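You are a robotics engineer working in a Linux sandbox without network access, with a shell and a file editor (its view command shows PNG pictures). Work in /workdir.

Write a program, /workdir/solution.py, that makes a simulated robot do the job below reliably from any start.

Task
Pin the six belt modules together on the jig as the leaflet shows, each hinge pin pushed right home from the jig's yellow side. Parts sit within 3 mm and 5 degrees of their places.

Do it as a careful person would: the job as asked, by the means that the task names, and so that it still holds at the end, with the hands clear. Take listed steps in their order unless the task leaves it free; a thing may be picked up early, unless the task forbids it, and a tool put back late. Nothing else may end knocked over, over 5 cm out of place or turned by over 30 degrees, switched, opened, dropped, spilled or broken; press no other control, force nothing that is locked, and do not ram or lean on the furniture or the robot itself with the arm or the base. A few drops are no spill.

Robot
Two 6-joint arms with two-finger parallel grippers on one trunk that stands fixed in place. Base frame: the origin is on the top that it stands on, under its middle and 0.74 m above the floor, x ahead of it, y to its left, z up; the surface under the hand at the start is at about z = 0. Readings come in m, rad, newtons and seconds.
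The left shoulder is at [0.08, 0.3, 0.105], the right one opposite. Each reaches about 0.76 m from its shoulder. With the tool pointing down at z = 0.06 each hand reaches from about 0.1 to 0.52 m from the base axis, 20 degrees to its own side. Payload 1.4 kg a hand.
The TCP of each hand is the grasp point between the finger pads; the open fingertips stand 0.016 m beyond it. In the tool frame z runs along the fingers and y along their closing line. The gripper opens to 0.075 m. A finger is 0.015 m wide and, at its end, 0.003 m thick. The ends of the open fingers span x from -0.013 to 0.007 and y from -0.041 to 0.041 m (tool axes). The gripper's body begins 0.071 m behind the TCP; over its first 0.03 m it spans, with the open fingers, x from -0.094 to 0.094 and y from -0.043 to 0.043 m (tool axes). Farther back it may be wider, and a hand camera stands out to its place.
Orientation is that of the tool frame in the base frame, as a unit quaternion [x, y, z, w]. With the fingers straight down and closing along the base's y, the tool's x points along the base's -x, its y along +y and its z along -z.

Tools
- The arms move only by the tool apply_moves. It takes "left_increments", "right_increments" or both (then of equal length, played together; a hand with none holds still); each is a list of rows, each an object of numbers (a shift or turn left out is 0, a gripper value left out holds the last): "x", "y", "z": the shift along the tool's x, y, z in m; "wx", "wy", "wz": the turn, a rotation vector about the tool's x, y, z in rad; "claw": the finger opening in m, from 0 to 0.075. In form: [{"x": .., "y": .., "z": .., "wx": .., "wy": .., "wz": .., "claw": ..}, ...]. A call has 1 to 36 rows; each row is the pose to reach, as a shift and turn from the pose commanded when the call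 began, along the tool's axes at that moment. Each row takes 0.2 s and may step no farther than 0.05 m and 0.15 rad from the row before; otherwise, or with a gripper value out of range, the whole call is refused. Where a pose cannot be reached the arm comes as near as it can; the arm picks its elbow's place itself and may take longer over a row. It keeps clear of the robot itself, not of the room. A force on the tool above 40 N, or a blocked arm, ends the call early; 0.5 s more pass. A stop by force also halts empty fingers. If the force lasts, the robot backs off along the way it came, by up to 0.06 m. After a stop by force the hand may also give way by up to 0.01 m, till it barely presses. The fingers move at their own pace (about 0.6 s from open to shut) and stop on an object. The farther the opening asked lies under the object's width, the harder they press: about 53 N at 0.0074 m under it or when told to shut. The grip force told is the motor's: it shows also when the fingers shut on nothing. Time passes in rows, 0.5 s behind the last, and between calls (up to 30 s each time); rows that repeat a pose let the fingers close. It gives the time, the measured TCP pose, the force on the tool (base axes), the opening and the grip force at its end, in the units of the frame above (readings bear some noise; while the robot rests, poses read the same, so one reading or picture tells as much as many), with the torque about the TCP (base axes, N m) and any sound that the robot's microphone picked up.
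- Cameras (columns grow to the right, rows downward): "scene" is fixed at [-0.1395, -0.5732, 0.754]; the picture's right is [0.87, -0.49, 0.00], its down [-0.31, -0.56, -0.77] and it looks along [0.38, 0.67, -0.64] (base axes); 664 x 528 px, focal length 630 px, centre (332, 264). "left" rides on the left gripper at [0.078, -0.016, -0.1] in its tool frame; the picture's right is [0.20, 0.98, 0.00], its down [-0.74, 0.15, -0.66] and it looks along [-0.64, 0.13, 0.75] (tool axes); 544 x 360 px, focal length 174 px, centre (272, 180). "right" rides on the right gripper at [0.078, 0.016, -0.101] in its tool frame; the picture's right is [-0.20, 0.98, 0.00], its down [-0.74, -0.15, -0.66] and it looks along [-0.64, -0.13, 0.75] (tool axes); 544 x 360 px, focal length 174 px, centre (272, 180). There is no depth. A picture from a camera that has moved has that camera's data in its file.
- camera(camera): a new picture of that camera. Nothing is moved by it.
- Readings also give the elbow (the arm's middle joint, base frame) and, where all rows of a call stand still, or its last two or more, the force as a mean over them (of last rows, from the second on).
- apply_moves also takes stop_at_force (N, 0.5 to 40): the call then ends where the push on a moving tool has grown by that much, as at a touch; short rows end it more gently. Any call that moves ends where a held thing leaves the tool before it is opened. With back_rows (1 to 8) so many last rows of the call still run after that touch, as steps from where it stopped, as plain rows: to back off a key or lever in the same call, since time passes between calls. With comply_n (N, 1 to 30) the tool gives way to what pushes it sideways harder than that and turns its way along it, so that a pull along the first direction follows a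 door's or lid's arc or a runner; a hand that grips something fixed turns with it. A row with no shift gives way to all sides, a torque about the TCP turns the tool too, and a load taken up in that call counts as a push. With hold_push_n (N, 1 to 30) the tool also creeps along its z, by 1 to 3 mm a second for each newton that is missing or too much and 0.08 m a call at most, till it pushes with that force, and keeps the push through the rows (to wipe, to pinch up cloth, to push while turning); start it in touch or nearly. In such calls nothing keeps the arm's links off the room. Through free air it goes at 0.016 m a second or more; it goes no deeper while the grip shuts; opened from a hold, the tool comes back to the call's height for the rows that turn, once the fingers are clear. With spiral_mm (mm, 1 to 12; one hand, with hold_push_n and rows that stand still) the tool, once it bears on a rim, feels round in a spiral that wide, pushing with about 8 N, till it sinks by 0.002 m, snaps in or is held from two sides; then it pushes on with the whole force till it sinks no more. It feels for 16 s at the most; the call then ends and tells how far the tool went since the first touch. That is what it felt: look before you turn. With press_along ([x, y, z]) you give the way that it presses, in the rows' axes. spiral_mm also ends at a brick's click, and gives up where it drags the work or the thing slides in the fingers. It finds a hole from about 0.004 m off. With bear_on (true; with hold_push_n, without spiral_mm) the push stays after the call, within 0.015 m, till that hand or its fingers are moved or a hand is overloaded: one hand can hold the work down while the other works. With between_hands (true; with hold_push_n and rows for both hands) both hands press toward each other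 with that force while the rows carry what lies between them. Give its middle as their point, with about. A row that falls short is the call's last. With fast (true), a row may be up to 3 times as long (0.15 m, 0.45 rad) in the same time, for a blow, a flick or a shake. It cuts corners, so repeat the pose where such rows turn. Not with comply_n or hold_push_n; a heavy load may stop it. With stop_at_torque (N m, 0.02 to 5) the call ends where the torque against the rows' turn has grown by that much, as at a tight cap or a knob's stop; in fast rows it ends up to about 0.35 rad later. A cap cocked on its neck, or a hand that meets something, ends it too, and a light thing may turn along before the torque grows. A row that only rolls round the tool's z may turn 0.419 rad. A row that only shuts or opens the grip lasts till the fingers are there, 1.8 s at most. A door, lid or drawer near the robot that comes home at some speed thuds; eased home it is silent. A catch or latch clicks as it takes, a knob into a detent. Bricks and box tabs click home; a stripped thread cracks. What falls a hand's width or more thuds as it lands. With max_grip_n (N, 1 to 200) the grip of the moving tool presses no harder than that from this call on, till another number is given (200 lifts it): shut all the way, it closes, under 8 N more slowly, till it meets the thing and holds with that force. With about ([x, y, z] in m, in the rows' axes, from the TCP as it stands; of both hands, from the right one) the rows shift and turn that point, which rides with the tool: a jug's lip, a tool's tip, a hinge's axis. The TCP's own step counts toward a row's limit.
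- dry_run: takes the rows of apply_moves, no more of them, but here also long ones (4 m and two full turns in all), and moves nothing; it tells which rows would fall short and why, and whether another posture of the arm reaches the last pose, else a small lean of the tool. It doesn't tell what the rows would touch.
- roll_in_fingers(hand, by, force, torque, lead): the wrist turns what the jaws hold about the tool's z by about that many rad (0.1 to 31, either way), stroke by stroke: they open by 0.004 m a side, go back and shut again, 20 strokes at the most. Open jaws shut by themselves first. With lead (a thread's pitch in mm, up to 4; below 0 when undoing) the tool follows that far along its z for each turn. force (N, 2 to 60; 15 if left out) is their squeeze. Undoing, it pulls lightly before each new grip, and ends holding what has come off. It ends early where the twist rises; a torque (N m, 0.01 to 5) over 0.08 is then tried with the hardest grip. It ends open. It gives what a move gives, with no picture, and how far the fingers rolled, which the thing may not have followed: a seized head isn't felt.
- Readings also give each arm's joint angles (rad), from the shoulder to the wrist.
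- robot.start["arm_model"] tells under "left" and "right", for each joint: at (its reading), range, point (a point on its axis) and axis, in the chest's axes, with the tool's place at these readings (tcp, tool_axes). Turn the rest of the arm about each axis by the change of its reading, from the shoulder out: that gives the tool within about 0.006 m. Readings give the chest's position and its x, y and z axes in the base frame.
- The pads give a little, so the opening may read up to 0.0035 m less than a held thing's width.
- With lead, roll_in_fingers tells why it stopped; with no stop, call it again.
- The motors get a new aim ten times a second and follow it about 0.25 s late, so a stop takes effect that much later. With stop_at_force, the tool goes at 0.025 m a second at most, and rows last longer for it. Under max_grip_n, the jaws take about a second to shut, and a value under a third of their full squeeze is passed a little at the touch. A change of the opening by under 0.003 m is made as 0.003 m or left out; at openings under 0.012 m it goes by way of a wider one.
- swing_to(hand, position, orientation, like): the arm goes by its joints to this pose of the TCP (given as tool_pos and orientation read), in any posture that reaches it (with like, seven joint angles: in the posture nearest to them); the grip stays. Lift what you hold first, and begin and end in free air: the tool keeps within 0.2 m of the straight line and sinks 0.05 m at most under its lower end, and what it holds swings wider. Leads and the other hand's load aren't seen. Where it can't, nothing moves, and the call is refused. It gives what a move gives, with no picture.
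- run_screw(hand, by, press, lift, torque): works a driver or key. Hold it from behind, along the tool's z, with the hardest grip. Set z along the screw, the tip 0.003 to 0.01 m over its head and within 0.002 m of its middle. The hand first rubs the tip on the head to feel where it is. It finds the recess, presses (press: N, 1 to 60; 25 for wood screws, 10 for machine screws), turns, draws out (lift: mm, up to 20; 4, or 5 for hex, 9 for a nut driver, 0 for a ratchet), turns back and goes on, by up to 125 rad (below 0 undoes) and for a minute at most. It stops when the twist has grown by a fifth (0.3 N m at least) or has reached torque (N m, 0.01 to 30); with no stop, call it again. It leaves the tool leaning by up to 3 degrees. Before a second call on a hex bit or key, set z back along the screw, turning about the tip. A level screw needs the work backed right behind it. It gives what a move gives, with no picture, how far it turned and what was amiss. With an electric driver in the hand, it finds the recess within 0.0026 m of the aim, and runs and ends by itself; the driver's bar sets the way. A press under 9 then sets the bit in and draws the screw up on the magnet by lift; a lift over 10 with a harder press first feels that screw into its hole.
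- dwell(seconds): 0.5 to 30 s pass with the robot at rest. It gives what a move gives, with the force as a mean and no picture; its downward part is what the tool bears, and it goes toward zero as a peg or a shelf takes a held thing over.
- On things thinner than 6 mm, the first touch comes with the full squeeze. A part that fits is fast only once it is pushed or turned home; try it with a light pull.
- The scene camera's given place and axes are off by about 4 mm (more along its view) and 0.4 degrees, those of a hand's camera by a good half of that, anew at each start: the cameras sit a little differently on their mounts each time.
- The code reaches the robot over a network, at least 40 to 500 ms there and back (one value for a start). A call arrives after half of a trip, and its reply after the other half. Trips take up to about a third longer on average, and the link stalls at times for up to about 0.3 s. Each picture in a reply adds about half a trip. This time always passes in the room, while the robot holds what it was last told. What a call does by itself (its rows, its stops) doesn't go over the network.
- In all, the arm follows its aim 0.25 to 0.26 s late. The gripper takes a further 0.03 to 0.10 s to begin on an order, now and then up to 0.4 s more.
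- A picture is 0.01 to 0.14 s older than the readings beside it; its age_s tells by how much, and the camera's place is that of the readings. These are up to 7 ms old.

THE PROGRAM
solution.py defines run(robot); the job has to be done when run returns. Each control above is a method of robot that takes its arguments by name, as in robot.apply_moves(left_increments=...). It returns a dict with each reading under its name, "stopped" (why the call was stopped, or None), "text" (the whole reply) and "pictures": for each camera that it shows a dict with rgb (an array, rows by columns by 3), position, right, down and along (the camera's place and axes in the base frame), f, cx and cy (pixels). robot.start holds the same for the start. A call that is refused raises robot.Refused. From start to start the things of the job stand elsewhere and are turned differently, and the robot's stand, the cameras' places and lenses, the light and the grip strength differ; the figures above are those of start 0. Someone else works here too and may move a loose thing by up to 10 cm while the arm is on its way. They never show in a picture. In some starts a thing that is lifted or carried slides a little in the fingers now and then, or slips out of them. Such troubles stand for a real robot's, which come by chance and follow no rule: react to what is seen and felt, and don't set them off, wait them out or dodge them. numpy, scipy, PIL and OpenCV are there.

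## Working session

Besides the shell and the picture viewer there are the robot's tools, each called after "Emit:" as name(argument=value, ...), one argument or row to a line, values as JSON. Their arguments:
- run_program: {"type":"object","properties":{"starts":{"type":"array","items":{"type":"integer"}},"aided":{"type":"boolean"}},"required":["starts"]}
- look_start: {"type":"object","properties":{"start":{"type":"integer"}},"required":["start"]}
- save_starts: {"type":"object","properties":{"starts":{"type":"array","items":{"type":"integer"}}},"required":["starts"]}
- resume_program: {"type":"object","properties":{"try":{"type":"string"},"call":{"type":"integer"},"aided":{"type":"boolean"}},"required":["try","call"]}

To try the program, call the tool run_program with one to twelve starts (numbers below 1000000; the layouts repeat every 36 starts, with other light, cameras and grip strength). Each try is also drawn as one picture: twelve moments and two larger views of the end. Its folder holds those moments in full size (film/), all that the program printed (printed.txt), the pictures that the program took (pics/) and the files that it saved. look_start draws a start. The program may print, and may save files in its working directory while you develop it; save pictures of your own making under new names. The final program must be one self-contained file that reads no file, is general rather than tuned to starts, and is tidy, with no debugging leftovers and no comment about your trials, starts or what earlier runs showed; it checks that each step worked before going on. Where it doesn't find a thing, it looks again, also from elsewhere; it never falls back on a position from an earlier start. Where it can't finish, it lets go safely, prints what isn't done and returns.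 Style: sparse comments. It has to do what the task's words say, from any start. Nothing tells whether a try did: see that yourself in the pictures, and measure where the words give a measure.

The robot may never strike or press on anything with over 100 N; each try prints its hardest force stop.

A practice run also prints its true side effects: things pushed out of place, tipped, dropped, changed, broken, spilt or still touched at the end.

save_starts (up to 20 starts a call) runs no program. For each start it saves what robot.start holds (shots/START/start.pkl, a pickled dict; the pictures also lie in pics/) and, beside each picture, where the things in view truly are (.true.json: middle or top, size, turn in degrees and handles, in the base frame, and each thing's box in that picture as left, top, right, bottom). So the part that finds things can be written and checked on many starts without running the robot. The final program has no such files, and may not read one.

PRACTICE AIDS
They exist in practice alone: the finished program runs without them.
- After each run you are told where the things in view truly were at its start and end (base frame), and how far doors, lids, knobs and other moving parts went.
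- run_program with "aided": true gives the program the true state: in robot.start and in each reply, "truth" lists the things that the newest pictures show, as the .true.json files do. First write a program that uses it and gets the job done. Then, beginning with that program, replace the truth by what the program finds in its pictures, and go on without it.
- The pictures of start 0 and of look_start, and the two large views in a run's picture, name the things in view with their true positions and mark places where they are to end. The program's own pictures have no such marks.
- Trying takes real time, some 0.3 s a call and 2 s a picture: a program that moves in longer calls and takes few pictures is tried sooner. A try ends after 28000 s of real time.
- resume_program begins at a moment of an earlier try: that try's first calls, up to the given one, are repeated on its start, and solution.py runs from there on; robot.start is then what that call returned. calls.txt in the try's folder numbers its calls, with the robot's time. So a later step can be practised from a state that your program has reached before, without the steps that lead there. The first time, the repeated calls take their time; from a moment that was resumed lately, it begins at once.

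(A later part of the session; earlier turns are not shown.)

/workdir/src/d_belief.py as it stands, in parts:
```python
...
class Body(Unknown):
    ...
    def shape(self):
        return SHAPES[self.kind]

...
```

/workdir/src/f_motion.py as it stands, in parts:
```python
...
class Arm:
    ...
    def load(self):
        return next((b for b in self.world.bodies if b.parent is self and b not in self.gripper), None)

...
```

View /workdir/tmp/a.png

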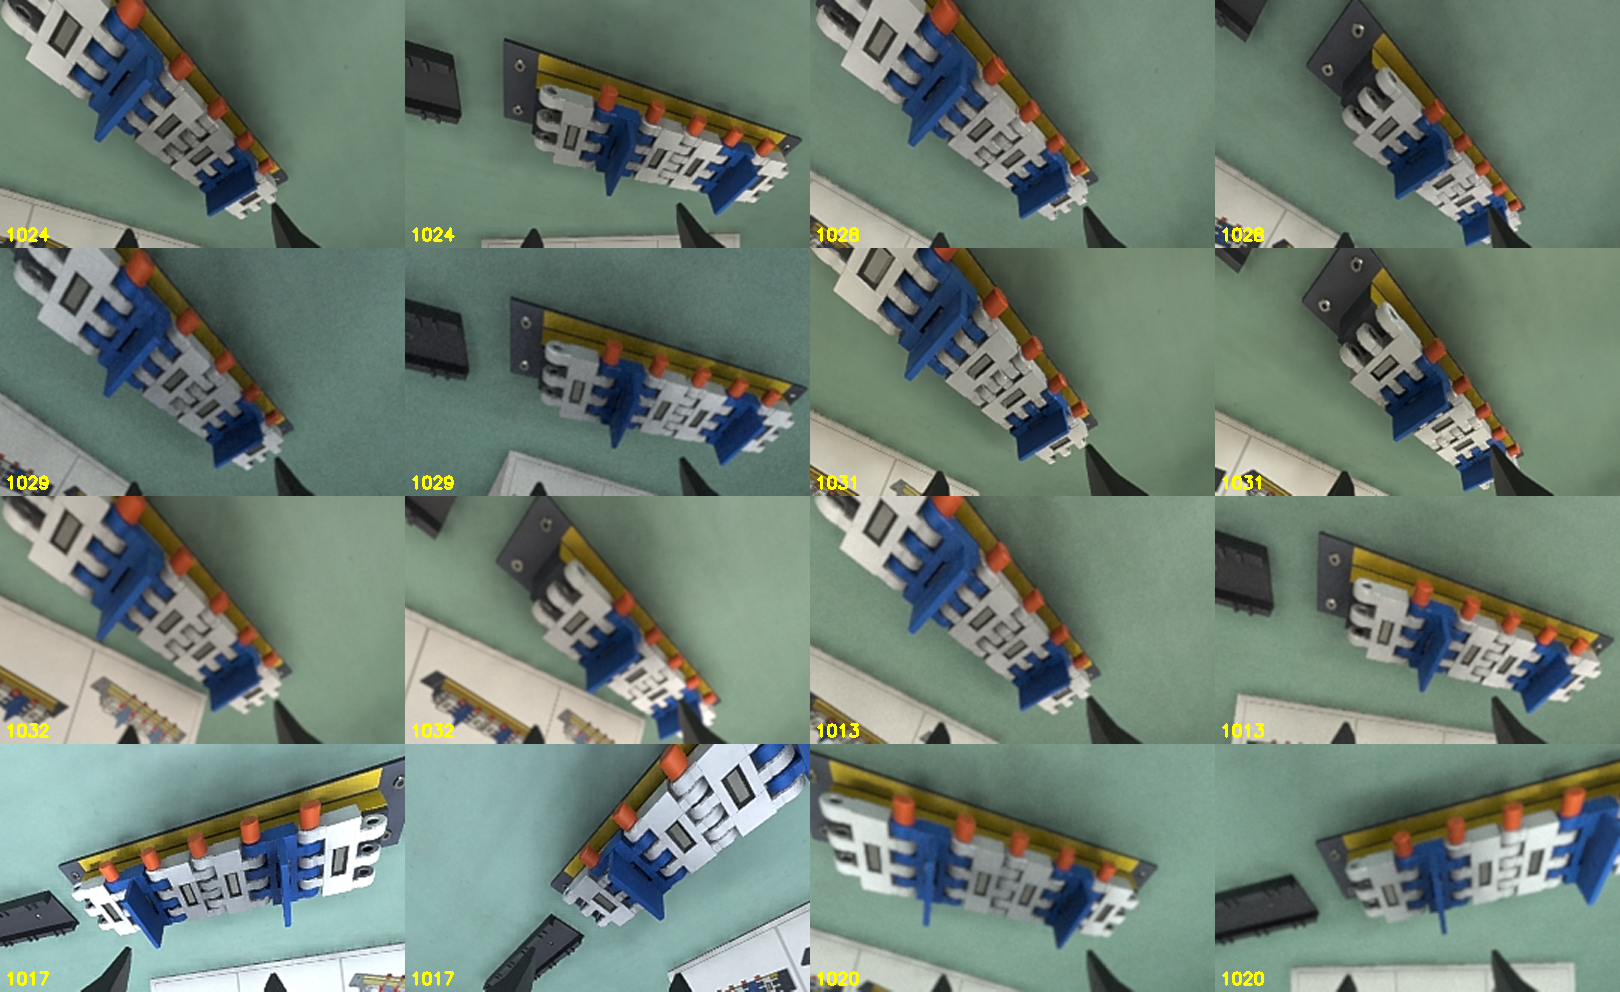

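Emit:
run_program(
  starts=[1036,1037,1038,1039,1040,1041,1042,1043,1044,1045,1046,1047],
)

```text
start 1036: the program ran to its end; ended at 945 s after 451 calls; force stops 0; side effects: none; picture: runs/047_start1036/film.png
truly, at the start (base frame, m): belt module middle [0.061, -0.151, 0.008], turned 49.0 degrees; flight module middle [0.27, 0.047, 0.022], turned -6.0 degrees; belt module middle [0.274, -0.035, 0.008], turned 73.0 degrees; belt module middle [0.099, -0.027, 0.008], turned 48.0 degrees; flight module middle [0.183, 0.163, 0.022], turned 99.0 degrees; belt module middle [0.402, 0.192, 0.008], turned -171.0 degrees; hinge pin middle [0.217, -0.403, 0.021], turned -90.0 degrees; hinge pin middle [0.217, -0.448, 0.021], turned -90.0 degrees; hinge pin middle [0.217, -0.489, 0.021], turned -90.0 degrees; hinge pin middle [0.217, -0.534, 0.021], turned -90.0 degrees; hinge pin middle [0.217, -0.575, 0.021], turned -90.0 degrees; leaflet middle [0.414, -0.31, 0.133], turned -101.0 degrees
truly, at the end (base frame, m): belt module middle [0.205, -0.295, 0.044], turned -90.0 degrees; flight module middle [0.205, -0.143, 0.058], turned 91.0 degrees; belt module middle [0.205, -0.105, 0.044], turned 92.0 degrees; belt module middle [0.205, -0.219, 0.044], turned 90.0 degrees; flight module middle [0.205, -0.257, 0.058], turned 90.0 degrees; belt module middle [0.205, -0.181, 0.044], turned 90.0 degrees; hinge pin middle [0.2, -0.124, 0.044], turned -89.0 degrees; hinge pin middle [0.2, -0.162, 0.044], turned -90.0 degrees; hinge pin middle [0.2, -0.2, 0.044], turned -90.0 degrees; hinge pin middle [0.199, -0.276, 0.044], turned -90.0 degrees; hinge pin middle [0.2, -0.238, 0.044], turned -90.0 degrees
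The belt is pinned.

start 1037: the program ran to its end; ended at 912 s after 447 calls; force stops 0; side effects: none; picture: runs/047_start1037/film.png
truly, at the start (base frame, m): belt module middle [0.131, 0.438, 0.008], turned -115.0 degrees; flight module middle [0.314, 0.608, 0.022], turned -178.0 degrees; belt module middle [0.403, 0.472, 0.008], turned -60.0 degrees; belt module middle [0.254, 0.521, 0.008], turned -126.0 degrees; flight module middle [0.172, 0.681, 0.022], turned -53.0 degrees; belt module middle [0.536, 0.555, 0.008], turned -88.0 degrees; hinge pin middle [0.267, 0.047, 0.021], turned -90.0 degrees; hinge pin middle [0.267, 0.002, 0.021], turned -90.0 degrees; hinge pin middle [0.267, -0.039, 0.021], turned -90.0 degrees; hinge pin middle [0.267, -0.084, 0.021], turned -90.0 degrees; hinge pin middle [0.267, -0.125, 0.021], turned -90.0 degrees
truly, at the end (base frame, m): belt module middle [0.255, 0.269, 0.044], turned 91.0 degrees; flight module middle [0.255, 0.193, 0.058], turned 90.0 degrees; belt module middle [0.255, 0.231, 0.044], turned 90.0 degrees; belt module middle [0.255, 0.345, 0.044], turned 92.0 degrees; flight module middle [0.255, 0.307, 0.058], turned 90.0 degrees; belt module middle [0.255, 0.155, 0.044], turned 90.0 degrees; hinge pin middle [0.2, 0.288, 0.008], turned -104.0 degrees; hinge pin middle [0.25, 0.25, 0.044], turned -90.0 degrees; hinge pin middle [0.249, 0.212, 0.044], turned -90.0 degrees
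Setback while module 5 is not on the jig: something is not where it was.
Setback while pin 2 is not home: a pin is not in its hinge.
Setback while pin 5 is not home: no hand can bring a part to its place.
Setback while pin 5 is not home: no hand can bring a part to its place.
Not done: pin 5 is not home

start 1038: the program ran to its end; ended at 949 s after 436 calls; force stops 0; side effects: none; picture: runs/047_start1038/film.png
truly, at the start (base frame, m): belt module middle [0.275, 0.204, 0.008], turned 9.0 degrees; flight module middle [0.4, 0.262, 0.022], turned -73.0 degrees; belt module middle [0.356, 0.034, 0.008], turned -92.0 degrees; belt module middle [0.121, 0.124, 0.008], turned -48.0 degrees; flight module middle [0.214, 0.339, 0.022], turned 159.0 degrees; belt module middle [0.308, 0.364, 0.008], turned -53.0 degrees; hinge pin middle [0.267, -0.253, 0.021], turned -90.0 degrees; hinge pin middle [0.267, -0.298, 0.021], turned -90.0 degrees; hinge pin middle [0.267, -0.339, 0.021], turned -90.0 degrees; hinge pin middle [0.267, -0.384, 0.021], turned -90.0 degrees; hinge pin middle [0.267, -0.425, 0.021], turned -90.0 degrees; leaflet middle [0.516, -0.01, 0.133], turned -90.0 degrees
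truly, at the end (base frame, m): belt module middle [0.255, -0.031, 0.044], turned -89.0 degrees; flight module middle [0.255, 0.007, 0.058], turned 92.0 degrees; belt module middle [0.255, -0.145, 0.044], turned -90.0 degrees; belt module middle [0.255, -0.069, 0.044], turned -89.0 degrees; flight module middle [0.255, -0.107, 0.058], turned 90.0 degrees; belt module middle [0.255, 0.045, 0.044], turned 92.0 degrees; hinge pin middle [0.249, -0.088, 0.044], turned -90.0 degrees; hinge pin middle [0.25, -0.012, 0.044], turned -88.0 degrees; hinge pin middle [0.25, 0.026, 0.044], turned -88.0 degrees; hinge pin middle [0.25, -0.05, 0.044], turned -89.0 degrees; hinge pin middle [0.25, -0.126, 0.044], turned -90.0 degrees
The belt is pinned.

start 1039: the program ran to its end; ended at 774 s after 422 calls; force stops 0; side effects: none; picture: runs/047_start1039/film.png
truly, at the start (base frame, m): belt module middle [0.17, -0.007, 0.008], turned 79.0 degrees; flight module middle [0.417, 0.073, 0.022], turned 123.0 degrees; belt module middle [0.288, 0.037, 0.008], turned 106.0 degrees; belt module middle [0.125, 0.084, 0.008], turned -134.0 degrees; flight module middle [0.306, 0.225, 0.022], turned -7.0 degrees; belt module middle [0.455, 0.158, 0.008], turned 87.0 degrees; hinge pin middle [0.267, -0.403, 0.021], turned -90.0 degrees; hinge pin middle [0.267, -0.448, 0.021], turned -90.0 degrees; hinge pin middle [0.267, -0.489, 0.021], turned -90.0 degrees; hinge pin middle [0.267, -0.534, 0.021], turned -90.0 degrees
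truly, at the end (base frame, m): belt module middle [0.255, -0.105, 0.044], turned 92.0 degrees; flight module middle [0.255, -0.257, 0.058], turned 90.0 degrees; belt module middle [0.255, -0.181, 0.044], turned 91.0 degrees; belt module middle [0.255, -0.219, 0.044], turned 90.0 degrees; flight module middle [0.255, -0.143, 0.058], turned -89.0 degrees; belt module middle [0.255, -0.295, 0.044], turned -90.0 degrees
The belt is pinned.

start 1040: the program ran to its end; ended at 961 s after 483 calls; force stops 0; side effects: none; picture: runs/047_start1040/film.png
truly, at the start (base frame, m): belt module middle [0.141, 0.003, 0.008], turned -85.0 degrees; flight module middle [0.323, 0.113, 0.022], turned 88.0 degrees; belt module middle [0.345, 0.028, 0.008], turned -86.0 degrees; belt module middle [0.195, 0.1, 0.008], turned -180.0 degrees; flight module middle [0.253, 0.23, 0.022], turned -177.0 degrees; belt module middle [0.408, 0.198, 0.008], turned 95.0 degrees; hinge pin middle [0.267, -0.403, 0.021], turned -90.0 degrees; hinge pin middle [0.267, -0.448, 0.021], turned -90.0 degrees; hinge pin middle [0.267, -0.489, 0.021], turned -90.0 degrees; hinge pin middle [0.267, -0.534, 0.021], turned -90.0 degrees; hinge pin middle [0.267, -0.575, 0.021], turned -90.0 degrees
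truly, at the end (base frame, m): belt module middle [0.255, -0.105, 0.044], turned -88.0 degrees; flight module middle [0.255, -0.143, 0.058], turned 91.0 degrees; belt module middle [0.255, -0.219, 0.044], turned -90.0 degrees; belt module middle [0.255, -0.181, 0.044], turned -90.0 degrees; flight module middle [0.255, -0.257, 0.058], turned 90.0 degrees; belt module middle [0.255, -0.295, 0.044], turned -90.0 degrees; hinge pin middle [0.25, -0.162, 0.044], turned -89.0 degrees; hinge pin middle [0.25, -0.124, 0.044], turned -88.0 degrees; hinge pin middle [0.249, -0.238, 0.044], turned -90.0 degrees; hinge pin middle [0.25, -0.2, 0.044], turned -90.0 degrees
Setback while pin 5 is not home: the right arm fell short: stopped in row 7 (right hand): the held thing left the tool; the commanded pose is now the measured one.
Setback while pin 5 is not home: the right arm fell short: stopped in row 5 (right hand): the held thing left the tool; the commanded pose is now the measured one.
The belt is pinned.

start 1041: the program ran to its end; ended at 839 s after 412 calls; force stops 0; side effects: none; picture: runs/047_start1041/film.png
truly, at the start (base frame, m): belt module middle [0.072, 0.107, 0.008], turned -1.0 degrees; flight module middle [0.337, 0.257, 0.022], turned 126.0 degrees; belt module middle [0.386, 0.145, 0.008], turned 57.0 degrees; belt module middle [0.182, 0.3, 0.008], turned -169.0 degrees; flight module middle [0.218, 0.425, 0.022], turned -22.0 degrees; belt module middle [0.324, 0.379, 0.008], turned 23.0 degrees; hinge pin middle [0.267, -0.253, 0.021], turned -90.0 degrees; hinge pin middle [0.267, -0.298, 0.021], turned -90.0 degrees; hinge pin middle [0.267, -0.339, 0.021], turned -90.0 degrees; hinge pin middle [0.267,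 -0.384, 0.021], turned -90.0 degrees; hinge pin middle [0.267, -0.425, 0.021], turned -90.0 degrees; leaflet middle [0.431, -0.128, 0.133], turned -91.0 degrees
truly, at the end (base frame, m): belt module middle [0.255, -0.031, 0.044], turned 90.0 degrees; flight module middle [0.255, 0.007, 0.058], turned 91.0 degrees; belt module middle [0.255, -0.069, 0.044], turned -90.0 degrees; belt module middle [0.255, -0.145, 0.044], turned -90.0 degrees; flight module middle [0.255, -0.107, 0.058], turned -89.0 degrees; belt module middle [0.255, 0.045, 0.044], turned -89.0 degrees; hinge pin middle [0.249, -0.05, 0.044], turned -90.0 degrees; hinge pin middle [0.25, -0.012, 0.044], turned -89.0 degrees; hinge pin middle [0.25, 0.026, 0.044], turned -89.0 degrees; hinge pin middle [0.25, -0.088, 0.044], turned -90.0 degrees
The belt is pinned.

start 1042: the program ran to its end; ended at 829 s after 426 calls; force stops 0; side effects: none; picture: runs/047_start1042/film.png
truly, at the start (base frame, m): belt module middle [0.147, 0.109, 0.008], turned -15.0 degrees; flight module middle [0.356, 0.293, 0.022], turned 151.0 degrees; belt module middle [0.347, 0.185, 0.008], turned -117.0 degrees; belt module middle [0.215, 0.235, 0.008], turned -162.0 degrees; flight module middle [0.142, 0.402, 0.022], turned 57.0 degrees; belt module middle [0.31, 0.412, 0.008], turned 1.0 degrees; hinge pin middle [0.267, -0.253, 0.021], turned -90.0 degrees; hinge pin middle [0.267, -0.298, 0.021], turned -90.0 degrees; hinge pin middle [0.267, -0.339, 0.021], turned -90.0 degrees; hinge pin middle [0.267, -0.384, 0.021], turned -90.0 degrees; hinge pin middle [0.267, -0.425, 0.021], turned -90.0 degrees; leaflet middle [0.481, -0.14, 0.133], turned -76.0 degrees
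truly, at the end (base frame, m): belt module middle [0.255, -0.031, 0.044], turned -90.0 degrees; flight module middle [0.255, 0.007, 0.058], turned 92.0 degrees; belt module middle [0.255, 0.045, 0.044], turned -89.0 degrees; belt module middle [0.255, -0.145, 0.044], turned 90.0 degrees; flight module middle [0.255, -0.107, 0.058], turned 90.0 degrees; belt module middle [0.255, -0.069, 0.044], turned -90.0 degrees; hinge pin middle [0.25, -0.088, 0.044], turned -90.0 degrees; hinge pin middle [0.25, -0.012, 0.044], turned -88.0 degrees; hinge pin middle [0.249, 0.026, 0.044], turned -89.0 degrees; hinge pin middle [0.249, -0.05, 0.044], turned -90.0 degrees; hinge pin middle [0.25, -0.126, 0.044], turned -90.0 degrees
Setback while module 4 is not on the jig: something is not where it was.
The belt is pinned.

start 1043: the program ran to its end; ended at 928 s after 426 calls; force stops 0; side effects: none; picture: runs/047_start1043/film.png
truly, at the start (base frame, m): belt module middle [0.076, 0.089, 0.008], turned -129.0 degrees; flight module middle [0.465, 0.236, 0.022], turned 55.0 degrees; belt module middle [0.197, 0.157, 0.008], turned 161.0 degrees; flight module middle [0.378, 0.45, 0.022], turned -77.0 degrees; belt module middle [0.348, 0.302, 0.008], turned -50.0 degrees; hinge pin middle [0.267, -0.253, 0.021], turned -90.0 degrees; hinge pin middle [0.267, -0.298, 0.021], turned -90.0 degrees; hinge pin middle [0.267, -0.339, 0.021], turned -90.0 degrees; hinge pin middle [0.267, -0.384, 0.021], turned -90.0 degrees; hinge pin middle [0.267, -0.425, 0.021], turned -90.0 degrees; leaflet middle [0.529, -0.07, 0.133], turned -82.0 degrees
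truly, at the end (base frame, m): belt module middle [0.255, -0.145, 0.044], turned -91.0 degrees; flight module middle [0.255, -0.107, 0.058], turned -90.0 degrees; belt module middle [0.255, -0.031, 0.044], turned 90.0 degrees; belt module middle [0.255, 0.045, 0.044], turned 91.0 degrees; flight module middle [0.255, 0.007, 0.058], turned 92.0 degrees; belt module middle [0.255, -0.069, 0.044], turned -90.0 degrees; hinge pin middle [0.25, -0.088, 0.044], turned -90.0 degrees; hinge pin middle [0.25, -0.012, 0.044], turned -89.0 degrees; hinge pin middle [0.25, 0.026, 0.044], turned -88.0 degrees; hinge pin middle [0.249, -0.05, 0.044], turned -90.0 degrees; hinge pin middle [0.249, -0.126, 0.044], turned -90.0 degrees
Setback while module 5 is not on the jig: something is not where it was.
The belt is pinned.

start 1044: the program ran to its end; ended at 927 s after 452 calls; force stops 0; side effects: none; picture: runs/047_start1044/film.png
truly, at the start (base frame, m): belt module middle [0.175, 0.423, 0.008], turned -173.0 degrees; flight module middle [0.296, 0.485, 0.022], turned -102.0 degrees; belt module middle [0.293, 0.366, 0.008], turned -65.0 degrees; belt module middle [0.129, 0.554, 0.008], turned 1.0 degrees; flight module middle [0.034, 0.626, 0.022], turned 70.0 degrees; belt module middle [0.327, 0.648, 0.008], turned 112.0 degrees; hinge pin middle [0.217, -0.003, 0.021], turned -90.0 degrees; hinge pin middle [0.217, -0.048, 0.021], turned -90.0 degrees; hinge pin middle [0.217, -0.089, 0.021], turned -90.0 degrees; hinge pin middle [0.217, -0.134, 0.021], turned -90.0 degrees; hinge pin middle [0.217, -0.175, 0.021], turned -90.0 degrees; leaflet middle [0.462, 0.191, 0.133], turned -84.0 degrees
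truly, at the end (base frame, m): belt module middle [0.205, 0.105, 0.044], turned 91.0 degrees; flight module middle [0.205, 0.257, 0.058], turned 91.0 degrees; belt module middle [0.205, 0.219, 0.044], turned 91.0 degrees; belt module middle [0.205, 0.295, 0.044], turned 91.0 degrees; flight module middle [0.205, 0.143, 0.058], turned -88.0 degrees; belt module middle [0.205, 0.181, 0.044], turned 91.0 degrees; hinge pin middle [0.2, 0.276, 0.044], turned -89.0 degrees; hinge pin middle [0.199, 0.238, 0.044], turned -89.0 degrees; hinge pin middle [0.199, 0.2, 0.044], turned -89.0 degrees; hinge pin middle [0.2, 0.162, 0.044], turned -88.0 degrees; hinge pin middle [0.2, 0.124, 0.044], turned -88.0 degrees
Setback while pin 1 is not home: a pin does not go home.
The belt is pinned.

start 1045: the program ran to its end; ended at 931 s after 446 calls; force stops 0; side effects: none; picture: runs/047_start1045/film.png
truly, at the start (base frame, m): belt module middle [0.116, 0.112, 0.008], turned -112.0 degrees; flight module middle [0.525, 0.203, 0.022], turned 113.0 degrees; belt module middle [0.419, 0.126, 0.008], turned -92.0 degrees; belt module middle [0.319, 0.247, 0.008], turned -65.0 degrees; flight module middle [0.232, 0.43, 0.022], turned -1.0 degrees; belt module middle [0.359, 0.425, 0.008], turned -37.0 degrees; hinge pin middle [0.267, -0.253, 0.021], turned -90.0 degrees; hinge pin middle [0.267, -0.298, 0.021], turned -90.0 degrees; hinge pin middle [0.267, -0.339, 0.021], turned -90.0 degrees; hinge pin middle [0.267, -0.384, 0.021], turned -90.0 degrees; hinge pin middle [0.267, -0.425, 0.021], turned -90.0 degrees; leaflet middle [0.512, -0.169, 0.133], turned -75.0 degrees
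truly, at the end (base frame, m): belt module middle [0.255, -0.069, 0.044], turned -90.0 degrees; flight module middle [0.255, -0.107, 0.058], turned 91.0 degrees; belt module middle [0.255, -0.145, 0.044], turned -90.0 degrees; belt module middle [0.255, 0.045, 0.044], turned -89.0 degrees; flight module middle [0.255, 0.007, 0.058], turned -88.0 degrees; belt module middle [0.255, -0.031, 0.044], turned -90.0 degrees; hinge pin middle [0.25, -0.05, 0.044], turned -90.0 degrees; hinge pin middle [0.25, -0.012, 0.044], turned -87.0 degrees; hinge pin middle [0.25, 0.026, 0.044], turned -88.0 degrees; hinge pin middle [0.25, -0.088, 0.044], turned -90.0 degrees
Setback while pin 4 is not home: the fingers met something beside a part.
The belt is pinned.

start 1046: the program ran to its end; ended at 811 s after 406 calls; force stops 0; side effects: none; picture: runs/047_start1046/film.png
truly, at the start (base frame, m): belt module middle [0.157, 0.082, 0.008], turned -170.0 degrees; flight module middle [0.298, 0.348, 0.022], turned -14.0 degrees; belt module middle [0.337, 0.239, 0.008], turned 81.0 degrees; belt module middle [0.213, 0.291, 0.008], turned 68.0 degrees; flight module middle [0.17, 0.472, 0.022], turned 45.0 degrees; belt module middle [0.45, 0.331, 0.008], turned 30.0 degrees; hinge pin middle [0.267, -0.153, 0.021], turned -90.0 degrees; hinge pin middle [0.267, -0.198, 0.021], turned -90.0 degrees; hinge pin middle [0.267, -0.239, 0.021], turned -90.0 degrees; hinge pin middle [0.267, -0.284, 0.021], turned -90.0 degrees; hinge pin middle [0.267, -0.325, 0.021], turned -90.0 degrees; leaflet middle [0.521, 0.009, 0.133], turned -91.0 degrees
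truly, at the end (base frame, m): belt module middle [0.255, 0.069, 0.044], turned -89.0 degrees; flight module middle [0.255, 0.107, 0.058], turned -89.0 degrees; belt module middle [0.255, 0.145, 0.044], turned -89.0 degrees; belt module middle [0.255, -0.045, 0.044], turned -90.0 degrees; flight module middle [0.255, -0.007, 0.058], turned -88.0 degrees; belt module middle [0.255, 0.031, 0.044], turned -89.0 degrees; hinge pin middle [0.25, 0.126, 0.044], turned -89.0 degrees; hinge pin middle [0.25, 0.088, 0.044], turned -89.0 degrees; hinge pin middle [0.25, 0.05, 0.044], turned -89.0 degrees; hinge pin middle [0.25, 0.012, 0.044], turned -88.0 degrees; hinge pin middle [0.25, -0.026, 0.044], turned -89.0 degrees
Setback while module 1 is not on the jig: something is not where it was.
The belt is pinned.

start 1047: the program ran to its end; ended at 1000 s after 445 calls; force stops 0; side effects: none; picture: runs/047_start1047/film.png
truly, at the start (base frame, m): belt module middle [0.115, -0.134, 0.008], turned -116.0 degrees; flight module middle [0.253, 0.104, 0.022], turned -89.0 degrees; belt module middle [0.304, -0.12, 0.008], turned -137.0 degrees; flight module middle [0.135, 0.163, 0.022], turned 179.0 degrees; belt module middle [0.368, 0.107, 0.008], turned 17.0 degrees; hinge pin middle [0.217, -0.403, 0.021], turned -90.0 degrees; hinge pin middle [0.217, -0.448, 0.021], turned -90.0 degrees; hinge pin middle [0.217, -0.489, 0.021], turned -90.0 degrees; hinge pin middle [0.217, -0.534, 0.021], turned -90.0 degrees; hinge pin middle [0.217, -0.575, 0.021], turned -90.0 degrees; leaflet middle [0.503, -0.192, 0.133], turned -86.0 degrees
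truly, at the end (base frame, m): belt module middle [0.205, -0.295, 0.044], turned 90.0 degrees; flight module middle [0.205, -0.143, 0.058], turned -89.0 degrees; belt module middle [0.205, -0.105, 0.044], turned -88.0 degrees; belt module middle [0.205, -0.181, 0.044], turned -89.0 degrees; flight module middle [0.205, -0.257, 0.058], turned 89.0 degrees; belt module middle [0.205, -0.219, 0.044], turned 89.0 degrees; hinge pin middle [0.2, -0.124, 0.044], turned -89.0 degrees; hinge pin middle [0.199, -0.238, 0.044], turned -91.0 degrees; hinge pin middle [0.2, -0.2, 0.044], turned -90.0 degrees; hinge pin middle [0.2, -0.162, 0.044], turned -89.0 degrees; hinge pin middle [0.199, -0.276, 0.044], turned -91.0 degrees
The belt is pinned.
```

```bash
cd /workdir && ls runs/047_start1037 && ls runs/047_start1037/pics | tr '\n' ' ' | cut -c1-2600; echo; sed -n 1,3p runs/047_start1037/calls.txt | cut -c1-300; cat tmp/m.py
```

```text
calls.txt
film
film.png
pics
printed.txt
solution.py
000_left.json 000_left.png 000_right.json 000_right.png 000_scene.json 000_scene.png 008_left.json 008_left.png 010_left.json 010_left.png 013_left.json 013_left.png 017_right.json 017_right.png 019_right.json 019_right.png 022_right.json 022_right.png 024_scene.json 024_scene.png 027_left.json 027_left.png 029_left.json 029_left.png 034_left.json 034_left.png 037_left.json 037_left.png 039_left.json 039_left.png 042_left.json 042_left.png 048_left.json 048_left.png 052_left.json 052_left.png 055_left.json 055_left.png 059_left.json 059_left.png 063_left.json 063_left.png 066_left.json 066_left.png 068_left.json 068_left.png 071_left.json 071_left.png 076_left.json 076_left.png 080_left.json 080_left.png 082_left.json 082_left.png 087_left.json 087_left.png 091_left.json 091_left.png 093_left.json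 093_left.png 096_left.json 096_left.png 101_left.json 101_left.png 105_left.json 105_left.png 108_left.json 108_left.png 112_left.json 112_left.png 116_left.json 116_left.png 119_left.json 119_left.png 124_left.json 124_left.png 127_left.json 127_left.png 130_left.json 130_left.png 132_left.json 132_left.png 134_left.json 134_left.png 139_left.json 139_left.png 141_left.json 141_left.png 144_left.json 144_left.png 149_left.json 149_left.png 153_left.json 153_left.png 155_left.json 155_left.png 161_left.json 161_left.png 164_left.json 164_left.png 169_left.json 169_left.png 172_left.json 172_left.png 176_left.json 176_left.png 179_left.json 179_left.png 182_left.json 182_left.png 184_left.json 184_left.png 186_left.json 186_left.png 191_left.json 191_left.png 194_left.json 194_left.png 196_left.json 196_left.png 198_left.json 198_left.png 204_left.json 204_left.png 206_left.json 206_left.png 208_left.json 208_left.png 211_left.json 211_left.png 214_left.json 214_left.png 216_left.json 216_left.png 228_left.json 228_left.png 231_left.json 231_left.png 237_right.json 237_right.png 239_right.json 239_right.png 241_right.json 241_right.png 244_right.json 244_right.png 246_right.json 246_right.png 248_right.json 248_right.png 250_right.json 250_right.png 263_right.json 263_right.png 268_left.json 268_left.png 271_left.json 271_left.png 272_scene.json 272_scene.png 275_left.json 275_left.png 277_left.json 277_left.png 281_left.json 281_left.png 284_left.json 284_left.png 286_left.json 286_left.png 288_left.json 288_left.png 299_left.json 299_left.png 302_left.json 302_left.png 306_left.json 306_left.png 308_left.json 308_left.png 320_left.json 320_left.png 324_left.json 324_left.png 326_left.json 326_left.png 328_left.json 328_left.png 330_left.json 330_left.png 333_l

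1 4.6 s apply_moves
2 7.6 s apply_moves
3 9.8 s apply_moves
import sys, cv2, numpy as np, glob
d=sys.argv[1]; T=[]
for n in sys.argv[2:]:
    f=glob.glob(f'/workdir/runs/{d}/pics/{int(n):03d}_*.png')[0]; im=cv2.resize(cv2.imread(f),(544,360)); cv2.putText(im,n,(3,18),0,.6,(0,0,255),2); T.append(im)
while len(T)%3: T.append(T[0]*0)
cv2.imwrite('/workdir/tmp/a.png',np.vstack([np.hstack(T[i:i+3]) for i in range(0,len(T),3)]))
```

View /workdir/runs/047_start1037/film.png

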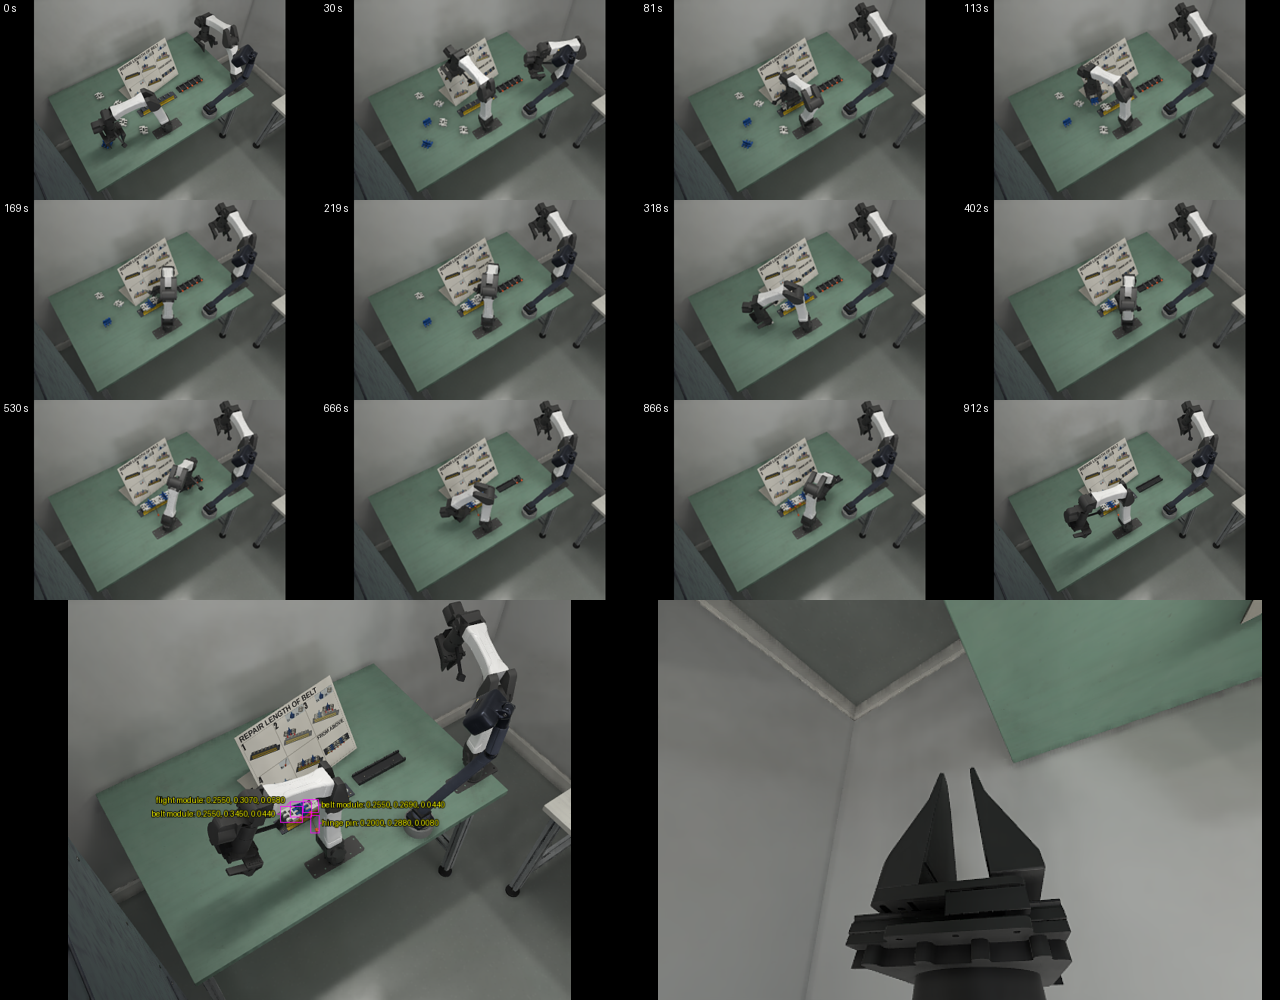

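```bash
cd /workdir && cat > tmp/m2.py <<'E'
import sys, cv2, numpy as np, glob
d=sys.argv[1]; T=[]
for n in sys.argv[2:]:
    f=glob.glob(f'/workdir/runs/{d}/pics/{int(n):03d}_*.png')[0]; im=cv2.imread(f); h,w=im.shape[:2]
    im=cv2.resize(im[60:230,w//2-110:w//2+110],None,fx=2.4,fy=2.4,interpolation=cv2.INTER_CUBIC); cv2.putText(im,n,(3,18),0,.6,(0,0,255),2); T.append(im)
while len(T)%3: T.append(T[0]*0)
cv2.imwrite('/workdir/tmp/a.png',np.vstack([np.hstack(T[i:i+3]) for i in range(0,len(T),3)]))
E
python tmp/m2.py 047_start1037 237 239 241 244 246 248 250 263 268; sed -n 232,272p runs/047_start1037/calls.txt | tr '\n' ';'
```

```text
232 497.1 s camera;233 502.1 s apply_moves;234 502.2 s camera;235 502.5 s camera;236 517.7 s apply_moves;237 522.2 s apply_moves;238 522.3 s camera;239 526.4 s apply_moves;240 526.5 s camera;241 528.9 s apply_moves;242 529.9 s apply_moves;243 530.0 s camera;244 531.8 s apply_moves;245 533.8 s apply_moves;246 533.9 s camera;247 539.2 s apply_moves;248 539.3 s camera;249 543.1 s apply_moves;250 543.2 s camera;251 544.5 s apply_moves;252 545.5 s apply_moves;253 546.5 s apply_moves;254 547.5 s apply_moves;255 548.5 s apply_moves;256 549.4 s apply_moves;257 550.4 s apply_moves;258 551.4 s apply_moves;259 552.4 s apply_moves;260 553.4 s apply_moves;261 553.5 s camera;262 555.2 s apply_moves;263 556.8 s apply_moves;264 556.9 s camera;265 559.7 s apply_moves;266 568.0 s apply_moves;267 568.1 s camera;268 571.8 s apply_moves;269 571.8 s camera;270 573.1 s apply_moves;271 574.0 s apply_moves;272 575.0 s apply_moves;
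```

View /workdir/tmp/a.png

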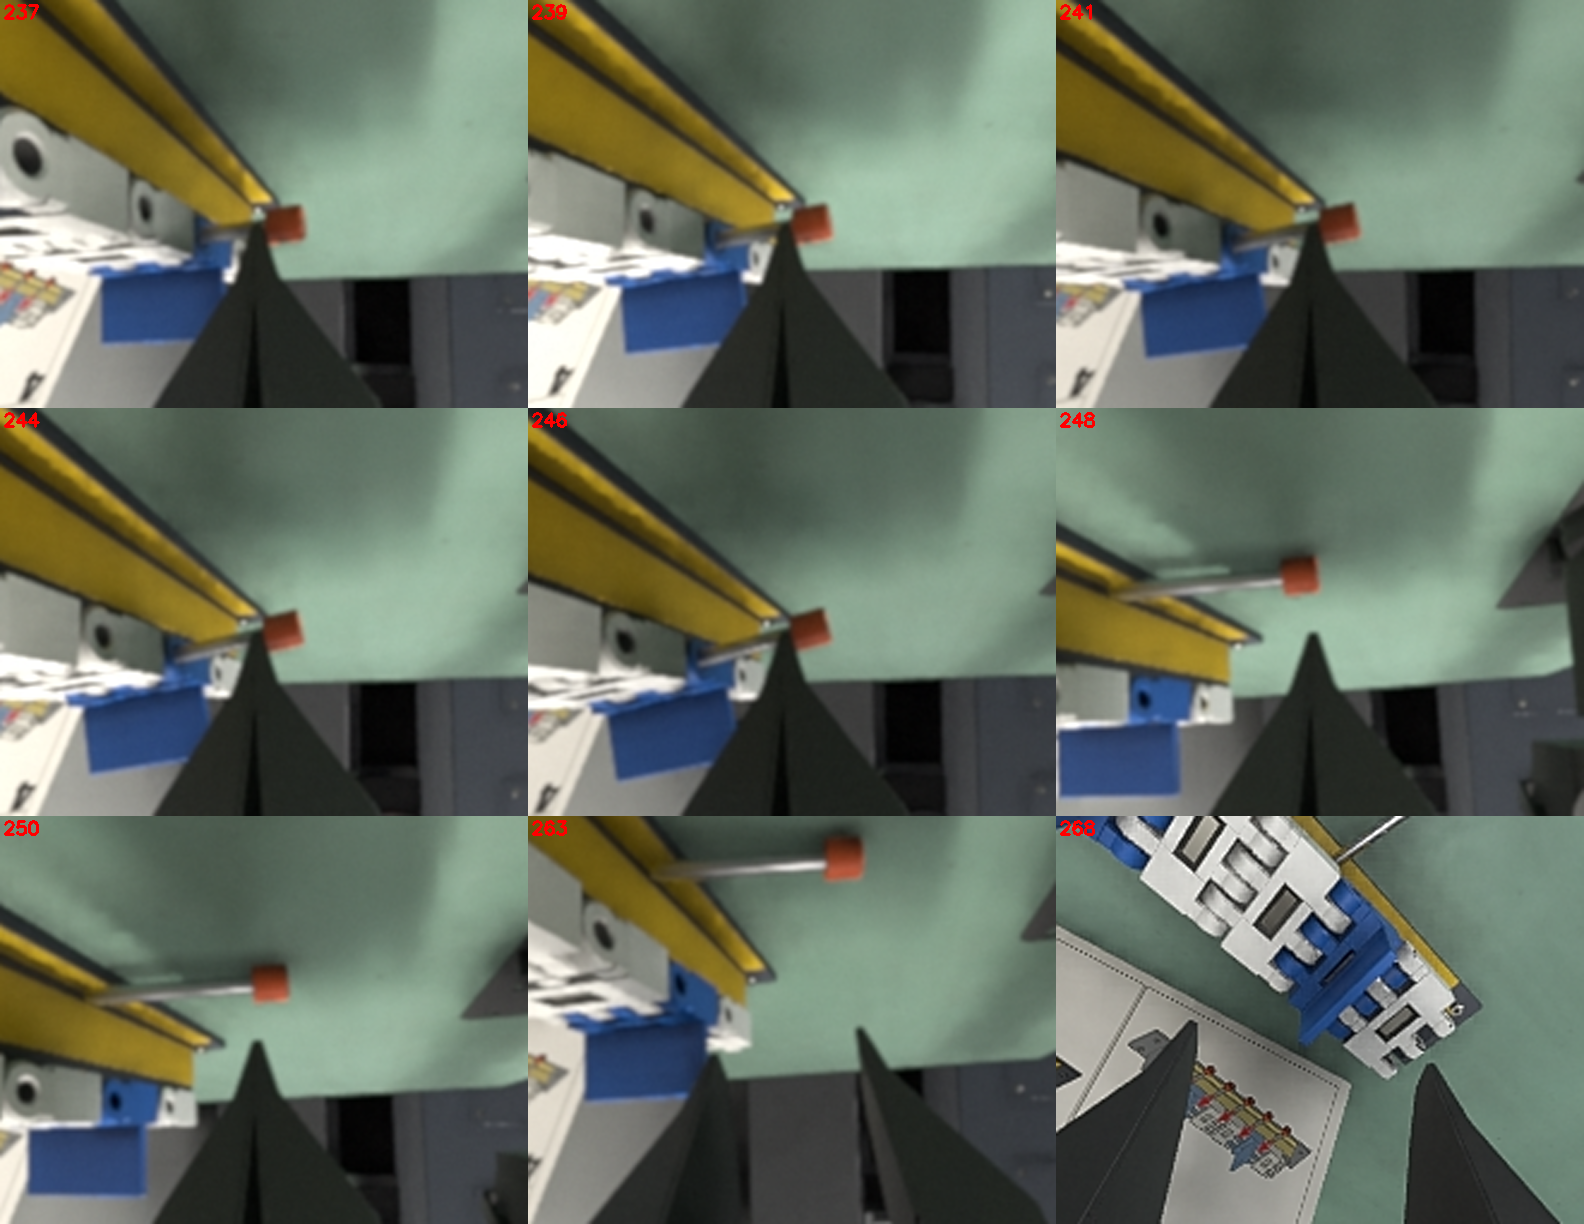

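```bash
cd /workdir && python tmp/m2.py 047_start1037 211 214 216 228 231 237; cp tmp/a.png tmp/b.png; python tmp/m.py 047_start1037 228 231 237 246 248 250; python - <<'E'
import json,numpy as np
np.set_printoptions(precision=1,suppress=True)
import glob
for n in (228,231,237,239,241,244,246,248,250):
    j=json.load(open(glob.glob(f'/workdir/runs/047_start1037/pics/{n}_*.json')[0])); print(n,np.array(j['position'])*1e3,np.array(j['along'])*100,np.array(j['right'])*100)
E
```

```text
228 [108.9 220.2 130.7] [ 62.2  50.8 -59.6] [-22.7  84.5  48.5]
231 [108.2 213.3 163.1] [ 62.2  50.9 -59.5] [-22.5  84.4  48.7]
237 [149.3 169.5  84.8] [29.8 95.5  1.6] [-95.3  29.6   6.1]
239 [138.1 174.1  77.9] [32.5 94.4  5. ] [-94.5  32.2   6.2]
241 [134.6 174.5  77.1] [32.  94.6  5. ] [-94.6  31.7   6.4]
244 [135.  174.8  76.9] [31.5 94.8  3.8] [-94.8  31.2   6.8]
246 [134.1 175.   75.1] [30.9 95.   4.6] [-95.   30.5   7.2]
248 [117.5 177.3  69.3] [25.8 96.6  2.7] [-96.1  25.3  11.4]
250 [121.9 174.   69.3] [28.  96.   3.1] [-95.7  27.6   9.2]
```

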